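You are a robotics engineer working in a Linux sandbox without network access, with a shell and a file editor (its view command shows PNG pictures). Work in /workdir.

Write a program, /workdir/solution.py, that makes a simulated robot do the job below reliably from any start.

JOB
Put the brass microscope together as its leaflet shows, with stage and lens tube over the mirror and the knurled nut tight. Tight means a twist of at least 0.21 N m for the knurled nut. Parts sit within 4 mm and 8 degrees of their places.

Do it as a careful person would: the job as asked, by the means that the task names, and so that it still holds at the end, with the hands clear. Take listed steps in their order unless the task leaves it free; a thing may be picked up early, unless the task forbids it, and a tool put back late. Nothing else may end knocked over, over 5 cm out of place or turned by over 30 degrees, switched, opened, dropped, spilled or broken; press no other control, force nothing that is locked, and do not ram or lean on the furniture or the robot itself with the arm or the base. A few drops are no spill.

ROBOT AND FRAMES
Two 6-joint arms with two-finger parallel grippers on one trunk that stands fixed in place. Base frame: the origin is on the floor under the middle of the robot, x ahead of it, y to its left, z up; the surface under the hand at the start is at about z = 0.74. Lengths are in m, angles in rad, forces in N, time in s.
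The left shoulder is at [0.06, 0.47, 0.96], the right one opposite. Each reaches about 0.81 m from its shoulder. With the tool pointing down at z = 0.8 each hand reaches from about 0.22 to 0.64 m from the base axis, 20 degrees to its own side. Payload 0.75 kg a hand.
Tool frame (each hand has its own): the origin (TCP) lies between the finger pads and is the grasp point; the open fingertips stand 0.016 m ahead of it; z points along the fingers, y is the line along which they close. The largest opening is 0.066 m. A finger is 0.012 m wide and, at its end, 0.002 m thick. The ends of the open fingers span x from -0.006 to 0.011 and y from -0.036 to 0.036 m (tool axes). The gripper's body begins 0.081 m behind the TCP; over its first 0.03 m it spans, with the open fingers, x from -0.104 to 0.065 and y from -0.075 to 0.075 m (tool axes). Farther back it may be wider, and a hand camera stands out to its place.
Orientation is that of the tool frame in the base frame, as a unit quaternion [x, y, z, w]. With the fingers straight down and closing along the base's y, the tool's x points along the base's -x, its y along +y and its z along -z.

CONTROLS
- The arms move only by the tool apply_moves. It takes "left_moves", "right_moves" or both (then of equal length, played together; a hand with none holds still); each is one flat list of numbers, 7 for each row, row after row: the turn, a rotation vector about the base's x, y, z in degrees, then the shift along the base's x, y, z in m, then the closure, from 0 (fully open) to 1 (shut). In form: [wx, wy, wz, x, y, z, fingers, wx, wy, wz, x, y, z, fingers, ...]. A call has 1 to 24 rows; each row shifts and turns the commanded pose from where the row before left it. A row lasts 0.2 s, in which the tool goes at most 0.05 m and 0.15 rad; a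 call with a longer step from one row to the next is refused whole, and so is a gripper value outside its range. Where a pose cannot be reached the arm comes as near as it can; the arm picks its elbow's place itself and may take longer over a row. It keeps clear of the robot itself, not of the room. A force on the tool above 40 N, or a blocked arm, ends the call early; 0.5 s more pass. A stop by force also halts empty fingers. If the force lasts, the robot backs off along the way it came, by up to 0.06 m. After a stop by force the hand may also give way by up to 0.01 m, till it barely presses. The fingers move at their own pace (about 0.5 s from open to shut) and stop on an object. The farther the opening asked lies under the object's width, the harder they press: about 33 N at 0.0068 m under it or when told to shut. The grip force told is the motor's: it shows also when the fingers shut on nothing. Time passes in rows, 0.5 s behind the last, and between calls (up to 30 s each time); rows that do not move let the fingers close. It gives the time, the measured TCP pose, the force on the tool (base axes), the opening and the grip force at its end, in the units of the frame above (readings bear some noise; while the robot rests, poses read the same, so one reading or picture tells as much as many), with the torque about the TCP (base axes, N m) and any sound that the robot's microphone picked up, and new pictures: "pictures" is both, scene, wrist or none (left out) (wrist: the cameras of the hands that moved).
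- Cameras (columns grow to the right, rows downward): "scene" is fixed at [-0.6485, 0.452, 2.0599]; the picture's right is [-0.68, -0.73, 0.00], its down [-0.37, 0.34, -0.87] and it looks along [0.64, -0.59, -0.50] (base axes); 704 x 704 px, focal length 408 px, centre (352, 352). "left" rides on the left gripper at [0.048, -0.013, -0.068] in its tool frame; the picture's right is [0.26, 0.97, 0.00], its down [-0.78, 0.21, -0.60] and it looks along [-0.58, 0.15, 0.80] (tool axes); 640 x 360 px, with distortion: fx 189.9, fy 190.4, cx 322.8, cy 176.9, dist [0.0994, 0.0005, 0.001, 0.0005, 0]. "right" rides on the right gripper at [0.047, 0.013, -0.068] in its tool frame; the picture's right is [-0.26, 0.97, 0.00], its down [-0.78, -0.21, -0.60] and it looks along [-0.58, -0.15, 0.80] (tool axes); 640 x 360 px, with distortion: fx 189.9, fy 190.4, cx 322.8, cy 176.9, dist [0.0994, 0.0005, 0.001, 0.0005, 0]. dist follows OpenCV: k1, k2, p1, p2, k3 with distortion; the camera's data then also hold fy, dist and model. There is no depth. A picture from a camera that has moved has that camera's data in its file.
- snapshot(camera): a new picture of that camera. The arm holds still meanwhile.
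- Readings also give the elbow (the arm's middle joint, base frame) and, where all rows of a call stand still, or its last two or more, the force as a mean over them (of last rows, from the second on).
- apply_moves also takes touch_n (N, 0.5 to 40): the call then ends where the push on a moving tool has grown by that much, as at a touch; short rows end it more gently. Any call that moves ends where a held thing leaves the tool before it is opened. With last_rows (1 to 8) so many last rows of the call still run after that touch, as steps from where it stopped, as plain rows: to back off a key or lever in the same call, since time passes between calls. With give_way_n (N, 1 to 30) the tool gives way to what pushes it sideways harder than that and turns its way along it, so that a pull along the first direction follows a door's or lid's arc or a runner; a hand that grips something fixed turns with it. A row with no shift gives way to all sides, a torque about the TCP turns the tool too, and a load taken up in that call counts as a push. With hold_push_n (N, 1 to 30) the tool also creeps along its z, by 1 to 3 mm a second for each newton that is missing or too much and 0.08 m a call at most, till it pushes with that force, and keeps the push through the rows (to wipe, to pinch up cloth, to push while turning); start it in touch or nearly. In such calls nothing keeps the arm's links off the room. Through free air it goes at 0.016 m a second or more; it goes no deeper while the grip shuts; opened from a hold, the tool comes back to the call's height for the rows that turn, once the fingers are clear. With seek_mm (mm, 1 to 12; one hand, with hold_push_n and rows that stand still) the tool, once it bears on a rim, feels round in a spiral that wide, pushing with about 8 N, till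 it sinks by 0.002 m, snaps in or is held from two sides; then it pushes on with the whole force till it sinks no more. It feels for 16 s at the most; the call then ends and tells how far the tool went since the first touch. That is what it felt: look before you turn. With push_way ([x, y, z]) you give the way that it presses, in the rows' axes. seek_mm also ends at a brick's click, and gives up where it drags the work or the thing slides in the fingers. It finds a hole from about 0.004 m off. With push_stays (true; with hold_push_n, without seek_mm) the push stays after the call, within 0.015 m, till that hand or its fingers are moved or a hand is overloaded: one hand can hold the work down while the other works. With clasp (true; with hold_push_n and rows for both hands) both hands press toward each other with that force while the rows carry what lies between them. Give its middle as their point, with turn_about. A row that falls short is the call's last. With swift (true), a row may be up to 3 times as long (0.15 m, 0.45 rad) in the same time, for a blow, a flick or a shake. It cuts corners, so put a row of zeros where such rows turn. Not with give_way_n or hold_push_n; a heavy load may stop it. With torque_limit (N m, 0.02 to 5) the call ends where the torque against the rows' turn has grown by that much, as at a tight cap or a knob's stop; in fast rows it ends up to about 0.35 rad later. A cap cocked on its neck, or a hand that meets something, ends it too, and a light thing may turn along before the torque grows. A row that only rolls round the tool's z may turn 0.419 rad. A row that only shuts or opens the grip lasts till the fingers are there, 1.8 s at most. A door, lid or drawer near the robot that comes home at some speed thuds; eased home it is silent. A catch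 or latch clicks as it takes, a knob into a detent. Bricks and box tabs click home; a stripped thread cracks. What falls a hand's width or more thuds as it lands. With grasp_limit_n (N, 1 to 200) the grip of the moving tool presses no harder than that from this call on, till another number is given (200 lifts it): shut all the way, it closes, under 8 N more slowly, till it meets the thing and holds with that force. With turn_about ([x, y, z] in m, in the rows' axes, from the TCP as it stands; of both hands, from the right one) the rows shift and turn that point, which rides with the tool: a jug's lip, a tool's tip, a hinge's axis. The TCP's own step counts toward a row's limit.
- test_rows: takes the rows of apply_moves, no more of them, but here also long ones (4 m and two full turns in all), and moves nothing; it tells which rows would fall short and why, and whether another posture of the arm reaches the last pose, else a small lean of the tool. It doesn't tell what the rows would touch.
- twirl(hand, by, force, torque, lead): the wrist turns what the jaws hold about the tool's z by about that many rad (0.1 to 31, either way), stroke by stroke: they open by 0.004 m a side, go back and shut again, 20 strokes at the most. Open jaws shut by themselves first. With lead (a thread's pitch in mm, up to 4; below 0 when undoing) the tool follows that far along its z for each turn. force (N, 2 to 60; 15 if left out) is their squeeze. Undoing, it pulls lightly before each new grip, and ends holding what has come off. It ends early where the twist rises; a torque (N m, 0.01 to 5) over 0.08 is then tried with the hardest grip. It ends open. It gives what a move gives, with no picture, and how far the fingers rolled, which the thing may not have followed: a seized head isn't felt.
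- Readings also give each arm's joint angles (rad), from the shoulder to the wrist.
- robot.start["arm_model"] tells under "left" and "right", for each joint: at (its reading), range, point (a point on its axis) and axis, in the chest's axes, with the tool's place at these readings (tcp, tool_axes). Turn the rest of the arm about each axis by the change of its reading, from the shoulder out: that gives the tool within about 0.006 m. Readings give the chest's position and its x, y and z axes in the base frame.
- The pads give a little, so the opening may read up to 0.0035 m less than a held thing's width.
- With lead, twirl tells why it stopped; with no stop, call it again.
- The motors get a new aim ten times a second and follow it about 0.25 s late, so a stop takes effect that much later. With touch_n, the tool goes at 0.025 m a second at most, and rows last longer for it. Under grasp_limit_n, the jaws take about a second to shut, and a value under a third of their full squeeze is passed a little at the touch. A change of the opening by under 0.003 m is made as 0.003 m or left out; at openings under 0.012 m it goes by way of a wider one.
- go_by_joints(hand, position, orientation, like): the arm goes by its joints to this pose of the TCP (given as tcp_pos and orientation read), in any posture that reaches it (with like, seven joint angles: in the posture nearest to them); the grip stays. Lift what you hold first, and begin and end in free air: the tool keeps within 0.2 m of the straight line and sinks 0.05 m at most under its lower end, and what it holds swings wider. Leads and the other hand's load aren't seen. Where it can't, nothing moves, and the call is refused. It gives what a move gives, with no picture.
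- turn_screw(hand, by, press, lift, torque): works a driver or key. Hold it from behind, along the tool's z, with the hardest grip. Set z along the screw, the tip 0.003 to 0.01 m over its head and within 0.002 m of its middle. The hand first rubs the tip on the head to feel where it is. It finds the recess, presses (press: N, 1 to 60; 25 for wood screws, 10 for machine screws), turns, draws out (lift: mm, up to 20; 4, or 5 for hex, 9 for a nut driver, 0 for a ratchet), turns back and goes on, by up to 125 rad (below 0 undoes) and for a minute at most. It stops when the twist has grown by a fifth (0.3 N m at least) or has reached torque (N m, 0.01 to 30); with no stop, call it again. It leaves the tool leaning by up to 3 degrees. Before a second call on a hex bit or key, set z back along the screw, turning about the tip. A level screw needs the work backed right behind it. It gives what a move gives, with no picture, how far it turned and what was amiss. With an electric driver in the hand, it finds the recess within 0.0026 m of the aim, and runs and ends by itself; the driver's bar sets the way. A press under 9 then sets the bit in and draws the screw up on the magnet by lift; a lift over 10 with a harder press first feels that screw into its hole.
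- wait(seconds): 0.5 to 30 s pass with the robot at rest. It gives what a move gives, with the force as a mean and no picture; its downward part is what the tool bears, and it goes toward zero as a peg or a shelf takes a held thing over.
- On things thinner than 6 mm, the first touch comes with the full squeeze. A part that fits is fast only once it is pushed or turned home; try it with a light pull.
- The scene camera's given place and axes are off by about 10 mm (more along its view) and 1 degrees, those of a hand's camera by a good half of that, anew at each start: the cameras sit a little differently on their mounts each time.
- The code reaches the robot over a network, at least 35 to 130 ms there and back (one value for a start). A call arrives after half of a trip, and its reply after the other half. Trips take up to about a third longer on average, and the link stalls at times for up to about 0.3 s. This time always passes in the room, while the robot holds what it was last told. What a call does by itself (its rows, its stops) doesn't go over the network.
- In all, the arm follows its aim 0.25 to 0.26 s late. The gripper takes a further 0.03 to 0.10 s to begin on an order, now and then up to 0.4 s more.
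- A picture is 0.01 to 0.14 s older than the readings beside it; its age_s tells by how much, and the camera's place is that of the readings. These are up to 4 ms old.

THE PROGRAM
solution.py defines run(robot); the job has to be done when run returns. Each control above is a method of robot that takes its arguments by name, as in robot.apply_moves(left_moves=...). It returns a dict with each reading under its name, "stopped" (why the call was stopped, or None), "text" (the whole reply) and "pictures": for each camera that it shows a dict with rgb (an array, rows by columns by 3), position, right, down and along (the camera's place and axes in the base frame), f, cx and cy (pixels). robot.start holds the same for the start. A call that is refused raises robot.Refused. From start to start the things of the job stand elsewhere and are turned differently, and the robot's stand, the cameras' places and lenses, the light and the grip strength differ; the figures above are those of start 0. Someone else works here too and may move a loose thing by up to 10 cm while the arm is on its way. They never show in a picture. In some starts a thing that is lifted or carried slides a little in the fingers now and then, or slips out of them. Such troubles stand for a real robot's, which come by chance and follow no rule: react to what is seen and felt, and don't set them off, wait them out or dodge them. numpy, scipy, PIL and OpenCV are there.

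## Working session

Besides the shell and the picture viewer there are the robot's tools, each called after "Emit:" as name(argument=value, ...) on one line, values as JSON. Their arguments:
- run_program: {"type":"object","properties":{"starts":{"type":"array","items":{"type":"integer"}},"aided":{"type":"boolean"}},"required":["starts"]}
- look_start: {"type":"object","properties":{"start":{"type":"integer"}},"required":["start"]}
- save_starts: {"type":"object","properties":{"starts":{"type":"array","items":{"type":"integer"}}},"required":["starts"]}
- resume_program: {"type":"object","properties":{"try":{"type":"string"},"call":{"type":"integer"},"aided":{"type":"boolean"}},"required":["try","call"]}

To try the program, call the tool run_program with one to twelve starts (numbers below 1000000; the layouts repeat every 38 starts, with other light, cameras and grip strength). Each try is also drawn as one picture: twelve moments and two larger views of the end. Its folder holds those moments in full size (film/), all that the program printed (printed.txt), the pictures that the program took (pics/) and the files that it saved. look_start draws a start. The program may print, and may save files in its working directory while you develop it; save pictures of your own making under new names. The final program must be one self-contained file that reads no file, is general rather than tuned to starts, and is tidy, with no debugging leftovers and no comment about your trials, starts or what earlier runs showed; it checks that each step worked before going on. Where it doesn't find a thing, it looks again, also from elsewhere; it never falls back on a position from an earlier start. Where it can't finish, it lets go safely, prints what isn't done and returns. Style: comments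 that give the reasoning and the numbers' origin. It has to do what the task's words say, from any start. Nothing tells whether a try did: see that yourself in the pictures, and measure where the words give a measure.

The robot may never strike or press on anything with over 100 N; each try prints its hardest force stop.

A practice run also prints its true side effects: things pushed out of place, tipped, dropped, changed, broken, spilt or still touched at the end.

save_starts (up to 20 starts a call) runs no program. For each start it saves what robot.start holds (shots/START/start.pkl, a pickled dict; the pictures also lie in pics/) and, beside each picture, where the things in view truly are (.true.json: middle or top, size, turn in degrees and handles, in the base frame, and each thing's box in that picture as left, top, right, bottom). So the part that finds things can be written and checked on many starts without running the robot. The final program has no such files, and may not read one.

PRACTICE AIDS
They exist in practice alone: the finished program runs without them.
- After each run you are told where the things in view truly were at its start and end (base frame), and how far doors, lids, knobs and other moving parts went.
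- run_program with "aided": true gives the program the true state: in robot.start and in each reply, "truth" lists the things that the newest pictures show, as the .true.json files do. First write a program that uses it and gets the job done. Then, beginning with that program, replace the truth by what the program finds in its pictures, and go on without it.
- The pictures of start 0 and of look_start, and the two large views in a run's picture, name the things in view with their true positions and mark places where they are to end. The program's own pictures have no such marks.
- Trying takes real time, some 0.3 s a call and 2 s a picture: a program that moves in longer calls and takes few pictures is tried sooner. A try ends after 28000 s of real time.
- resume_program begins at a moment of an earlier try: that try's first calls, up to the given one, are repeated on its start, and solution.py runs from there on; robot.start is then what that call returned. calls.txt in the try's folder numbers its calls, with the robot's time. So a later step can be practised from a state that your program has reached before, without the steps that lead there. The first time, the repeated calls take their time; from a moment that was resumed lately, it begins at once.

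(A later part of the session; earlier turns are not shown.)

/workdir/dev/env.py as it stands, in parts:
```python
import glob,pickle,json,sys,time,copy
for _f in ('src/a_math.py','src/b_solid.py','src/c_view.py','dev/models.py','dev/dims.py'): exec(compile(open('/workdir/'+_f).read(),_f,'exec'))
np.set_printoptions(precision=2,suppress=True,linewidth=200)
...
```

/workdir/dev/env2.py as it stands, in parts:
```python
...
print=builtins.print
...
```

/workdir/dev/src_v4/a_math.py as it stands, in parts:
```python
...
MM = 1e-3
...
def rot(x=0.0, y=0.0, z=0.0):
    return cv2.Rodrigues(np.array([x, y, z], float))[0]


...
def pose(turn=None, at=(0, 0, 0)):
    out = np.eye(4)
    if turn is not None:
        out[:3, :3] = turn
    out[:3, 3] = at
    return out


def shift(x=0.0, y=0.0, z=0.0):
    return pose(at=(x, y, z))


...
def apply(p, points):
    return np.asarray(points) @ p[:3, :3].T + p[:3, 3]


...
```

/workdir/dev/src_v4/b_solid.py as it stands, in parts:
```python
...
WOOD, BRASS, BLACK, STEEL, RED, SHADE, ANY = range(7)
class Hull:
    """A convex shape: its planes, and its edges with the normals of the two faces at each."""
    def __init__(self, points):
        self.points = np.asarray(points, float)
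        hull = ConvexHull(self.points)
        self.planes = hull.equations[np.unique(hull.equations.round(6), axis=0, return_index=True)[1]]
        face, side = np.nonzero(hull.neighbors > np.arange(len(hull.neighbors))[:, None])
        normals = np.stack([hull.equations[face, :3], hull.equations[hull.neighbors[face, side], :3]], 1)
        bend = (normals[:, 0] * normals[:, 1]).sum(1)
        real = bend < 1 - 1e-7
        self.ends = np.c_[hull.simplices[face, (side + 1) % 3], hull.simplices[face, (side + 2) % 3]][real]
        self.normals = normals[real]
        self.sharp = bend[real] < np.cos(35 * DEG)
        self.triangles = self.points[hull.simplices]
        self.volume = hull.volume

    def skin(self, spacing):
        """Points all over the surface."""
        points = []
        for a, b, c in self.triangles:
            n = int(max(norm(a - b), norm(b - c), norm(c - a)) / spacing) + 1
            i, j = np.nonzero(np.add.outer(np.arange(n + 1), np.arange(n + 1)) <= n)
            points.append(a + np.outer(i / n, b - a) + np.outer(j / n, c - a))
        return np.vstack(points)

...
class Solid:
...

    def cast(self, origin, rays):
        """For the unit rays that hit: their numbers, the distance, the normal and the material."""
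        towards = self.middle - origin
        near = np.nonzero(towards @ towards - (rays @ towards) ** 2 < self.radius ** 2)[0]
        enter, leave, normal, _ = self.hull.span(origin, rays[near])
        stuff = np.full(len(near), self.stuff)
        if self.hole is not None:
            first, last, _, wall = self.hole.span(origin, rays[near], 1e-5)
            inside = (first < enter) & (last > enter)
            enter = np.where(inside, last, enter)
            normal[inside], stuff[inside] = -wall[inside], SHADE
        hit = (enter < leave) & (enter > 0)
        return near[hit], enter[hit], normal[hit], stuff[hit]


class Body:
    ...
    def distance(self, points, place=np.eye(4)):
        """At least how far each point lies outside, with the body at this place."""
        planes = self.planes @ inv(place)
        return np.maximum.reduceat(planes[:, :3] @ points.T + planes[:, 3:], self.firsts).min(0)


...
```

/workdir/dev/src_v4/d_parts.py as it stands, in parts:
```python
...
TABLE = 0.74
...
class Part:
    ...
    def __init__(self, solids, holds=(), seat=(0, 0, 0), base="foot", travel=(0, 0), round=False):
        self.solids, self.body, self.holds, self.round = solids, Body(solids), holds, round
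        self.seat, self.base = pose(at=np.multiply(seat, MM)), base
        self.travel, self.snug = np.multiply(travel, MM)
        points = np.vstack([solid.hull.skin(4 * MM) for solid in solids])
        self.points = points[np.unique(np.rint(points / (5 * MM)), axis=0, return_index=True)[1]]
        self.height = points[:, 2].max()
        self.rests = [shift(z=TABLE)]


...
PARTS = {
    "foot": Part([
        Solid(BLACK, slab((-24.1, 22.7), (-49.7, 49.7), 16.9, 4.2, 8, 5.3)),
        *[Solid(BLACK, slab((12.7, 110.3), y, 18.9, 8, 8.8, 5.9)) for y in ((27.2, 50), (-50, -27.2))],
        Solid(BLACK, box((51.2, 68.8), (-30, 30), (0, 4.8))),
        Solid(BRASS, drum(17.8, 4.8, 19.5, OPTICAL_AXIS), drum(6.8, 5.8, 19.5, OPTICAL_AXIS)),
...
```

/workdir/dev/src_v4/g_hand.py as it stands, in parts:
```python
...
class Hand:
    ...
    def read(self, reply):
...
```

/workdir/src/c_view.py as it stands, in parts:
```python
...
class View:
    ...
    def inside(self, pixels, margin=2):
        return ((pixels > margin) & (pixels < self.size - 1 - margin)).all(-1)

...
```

View /workdir/pics/o.png

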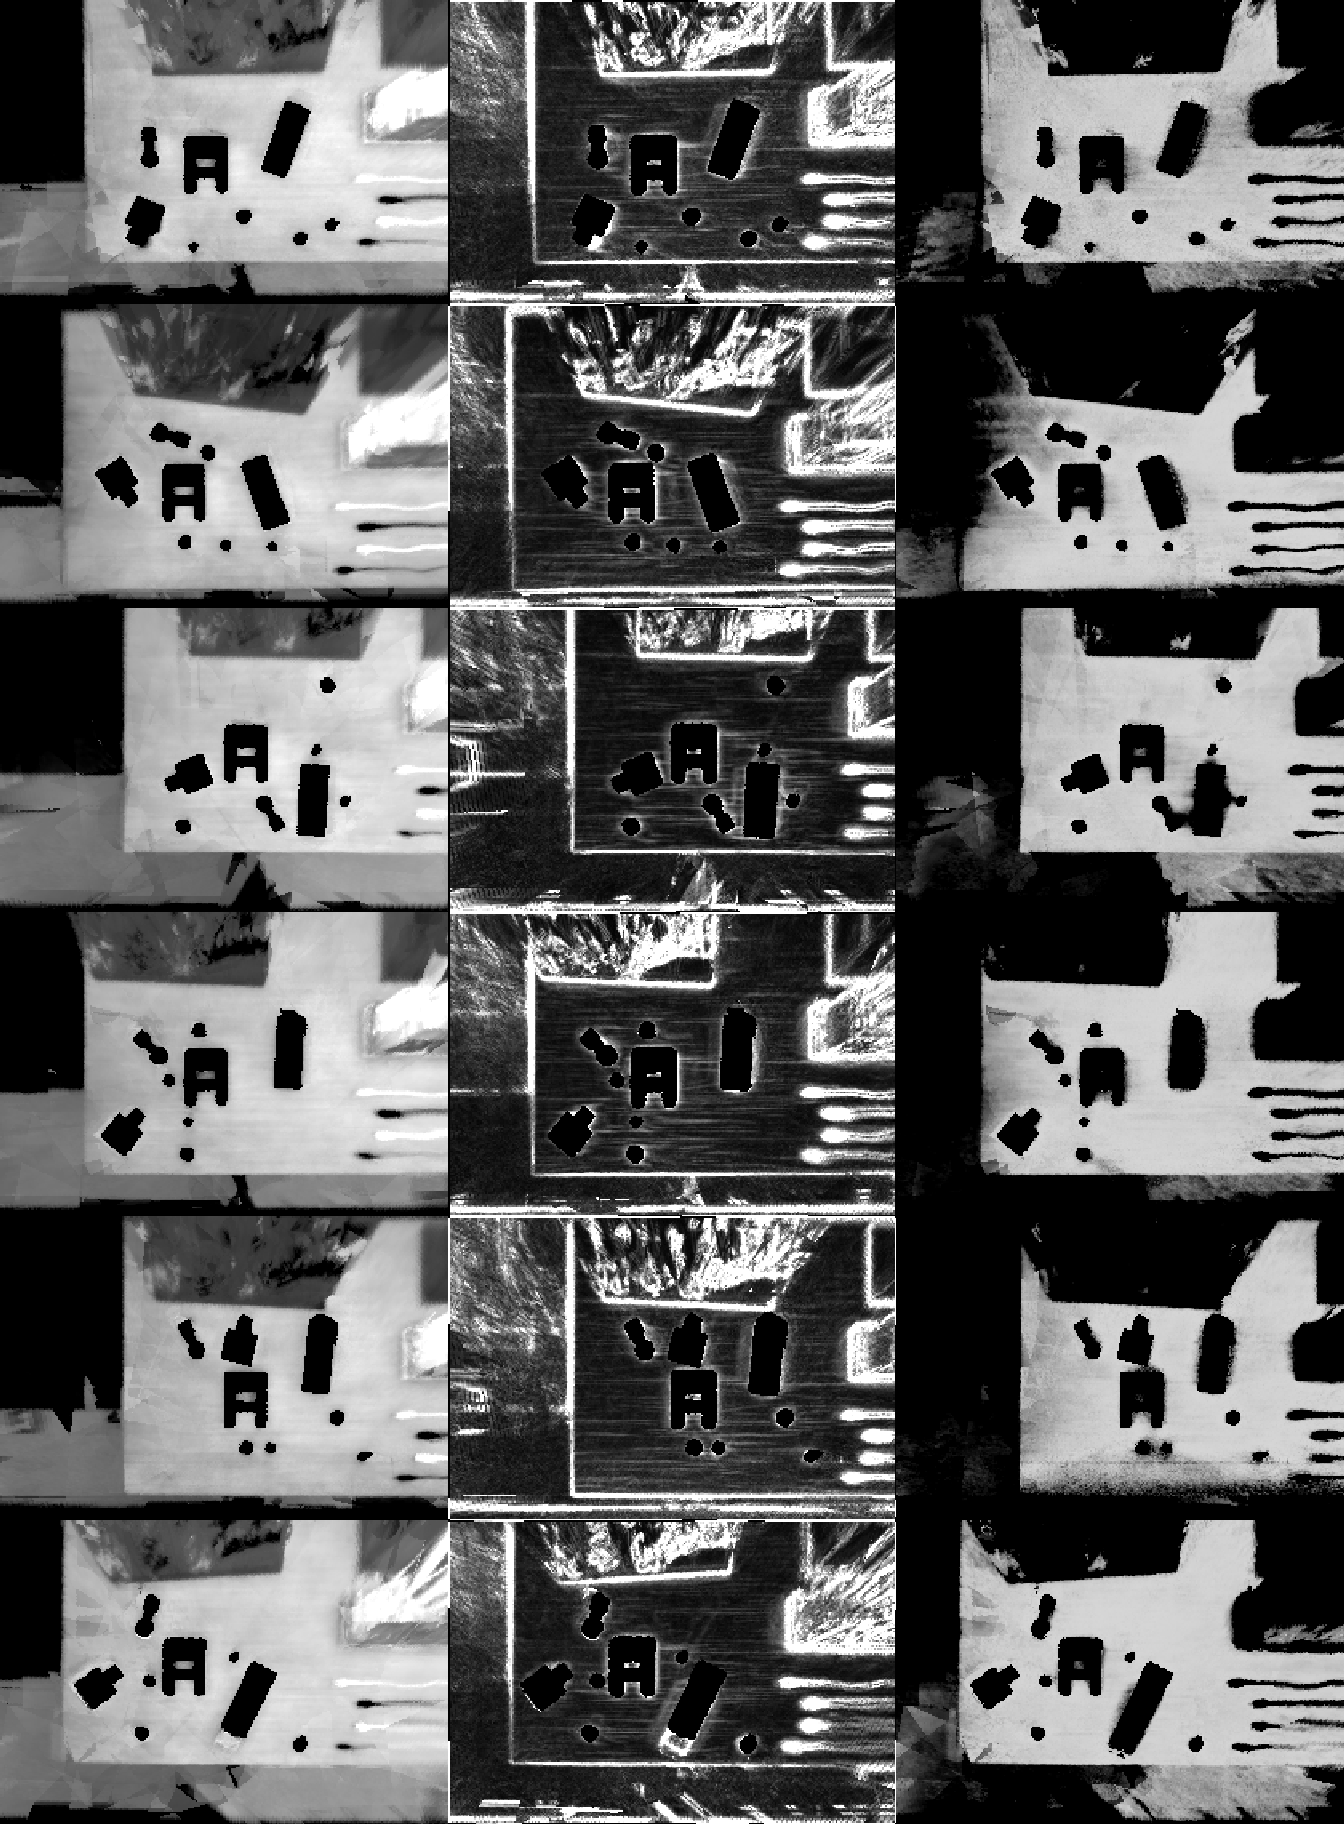

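```bash
cd /workdir; export OMP_NUM_THREADS=1 OPENBLAS_NUM_THREADS=1; python3 - <<'E'
s=open('src/b_solid.py').read()
s=s.replace('''    def skin(self, spacing):''','''    def contains(self, points):
        return (points @ self.planes[:, :3].T + self.planes[:, 3]).max(-1) < 1e-6

    def skin(self, spacing):''')
s=s.replace('''    def cast(self, origin, rays):
''','''    def contains(self, points):
        return self.hull.contains(points) & ~(self.hole.contains(points) if self.hole else np.False_)

    def cast(self, origin, rays):
''')
s=s.replace("        self.volume = hull.volume\n","")
open('src/b_solid.py','w').write(s)
s=open('src/d_parts.py').read()
s=s.replace('''        self.rests = [shift(z=TABLE)]
''','''        # For finding it in pictures: points inside, with their materials, and points close round it.
        points = np.random.default_rng(0).uniform(points.min(0) - 9 * MM, points.max(0) + 9 * MM, (20000, 3))
        stuff = self.stuff_at(points)
        solid = np.isin(stuff, (BRASS, BLACK, STEEL, RED))
        self.inside, self.stuff = points[solid][:120], stuff[solid][:120]
        self.around = points[np.abs(self.body.distance(points) - 7 * MM) < 2 * MM][:120]
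        self.colour = max((BRASS, BLACK, RED), key=list(self.stuff).count)
        self.rests = self.ways_to_rest(points[solid].mean(0))

    def stuff_at(self, points):
        return np.max([np.where(solid.contains(points), solid.stuff, -1) for solid in self.solids], 0)

    def ways_to_rest(self, centre):
        """Its poses on the table: upright first, then on every other side that has the centre of mass over it."""
        hull, rests = Hull(self.body.corners), [shift(z=TABLE)]
        for plane in hull.planes[np.argsort(-hull.planes @ np.r_[centre, 1])]:
            up = -plane[:3]
            alike = [abs(rest[2, 2] - up[2]) < 0.2 if self.round else rest[2, :3] @ up > 0.9 for rest in rests]
            if hull.contains(centre + up * (plane @ np.r_[centre, 1])) and not any(alike):
                turn = rot(y=-np.arccos(np.clip(up[2], -1, 1))) @ rot(z=-np.arctan2(up[1], up[0]))
                rests.append(pose(turn, (0, 0, TABLE - plane[3])))
        return rests
''')
open('src/d_parts.py','w').write(s)
E
python3 - <<'E'
exec(open('/workdir/dev/env2.py').read())
for n,p in PARTS.items():
    print(n,len(p.inside),len(p.around),p.colour,p.inside.mean(0)*1000)
    for r in p.rests: print('    up',r[2,:3],'com h %.1f'%((apply(r,p.inside)[:,2].mean()-TABLE)*1000),'low %.2f'%((apply(r,p.body.corners)[:,2].min()-TABLE)*1000))
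E
```

```text
foot 120 120 2 [38.65  2.51 13.83]
    up [0. 0. 1.] com h 13.8 low 0.00
    up [-0.    0.95 -0.32] com h 49.1 low 0.00
    up [-0.   -0.95 -0.32] com h 44.4 low 0.00
    up [0.   0.97 0.26] com h 52.0 low 0.00
    up [ 0.99  0.   -0.14] com h 62.0 low 0.00
    up [-0.78 -0.   -0.62] com h 55.9 low 0.00
block 120 120 4 [-3.63  1.82 16.45]
    up [0. 0. 1.] com h 16.5 low 0.00
    up [ 0.  0. -1.] com h 17.1 low 0.00
    up [ 0. -1.  0.] com h 28.2 low 0.00
    up [0. 1. 0.] com h 31.8 low 0.00
    up [-1. -0.  0.] com h 88.6 low 0.00
    up [1. 0. 0.] com h 81.4 low 0.00
mirror 120 120 1 [ 0.5   0.59 24.01]
    up [0. 0. 1.] com h 24.0 low 0.00
    up [ 0.97 -0.06  0.25] com h 9.6 low 0.00
    up [-0.87 -0.   -0.49] com h 11.5 low 0.00
    up [-0.9  -0.13  0.41] com h 12.3 low 0.00
    up [-0.35 -0.   -0.94] com h 15.3 low 0.00
    up [ 0. -1.  0.] com h 18.7 low 0.00
    up [0. 1. 0.] com h 19.9 low 0.00
    up [ 0.   -0.66  0.75] com h 19.8 low 0.00
    up [0.   0.66 0.75] com h 20.6 low 0.00
stage 120 120 2 [40.94 -0.53  4.11]
    up [0. 0. 1.] com h 4.1 low 0.00
    up [-0.17  0.   -0.99] com h 8.9 low 0.00
    up [ 0. -1.  0.] com h 35.5 low 0.00
    up [0. 1. 0.] com h 34.5 low 0.00
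    up [ 0.52 -0.86  0.  ] com h 39.1 low 0.00
    up [0.52 0.86 0.  ] com h 38.2 low 0.00
    up [1. 0. 0.] com h 53.7 low 0.00
    up [-1.  0.  0.] com h 51.1 low 0.00
column 120 120 1 [ 0.9   0.01 17.46]
    up [0. 0. 1.] com h 17.5 low 0.00
    up [-0.99 -0.13  0.  ] com h 11.5 low 0.00
    up [ 0.  0. -1.] com h 16.8 low 0.00
arm 120 120 1 [30.48  0.02  9.97]
    up [0. 0. 1.] com h 10.0 low 0.00
    up [ 0.11  0.   -0.99] com h 12.5 low -0.00
    up [ 0.06 -1.    0.  ] com h 15.2 low 0.00
    up [0.06 1.   0.  ] com h 15.3 low 0.00
    up [1. 0. 0.] com h 43.2 low 0.00
nut 120 120 1 [0.55 0.23 9.23]
    up [0. 0. 1.] com h 9.2 low 0.00
    up [ 0.  0. -1.] com h 5.8 low 0.00
    up [-0.61 -0.79  0.  ] com h 14.2 low 0.00
tube 120 120 1 [-0.16 -0.29 52.14]
    up [0. 0. 1.] com h 52.1 low 0.00
    up [ 0.38 -0.92  0.13] com h 16.0 low 0.00
    up [-0.  0. -1.] com h 58.9 low 0.00
eyepiece 120 120 2 [ 0.32 -0.6  18.95]
    up [0. 0. 1.] com h 19.0 low 0.00
    up [-0.78 -0.6   0.21] com h 12.6 low 0.00
    up [-0.  0. -1.] com h 13.4 low 0.00
```

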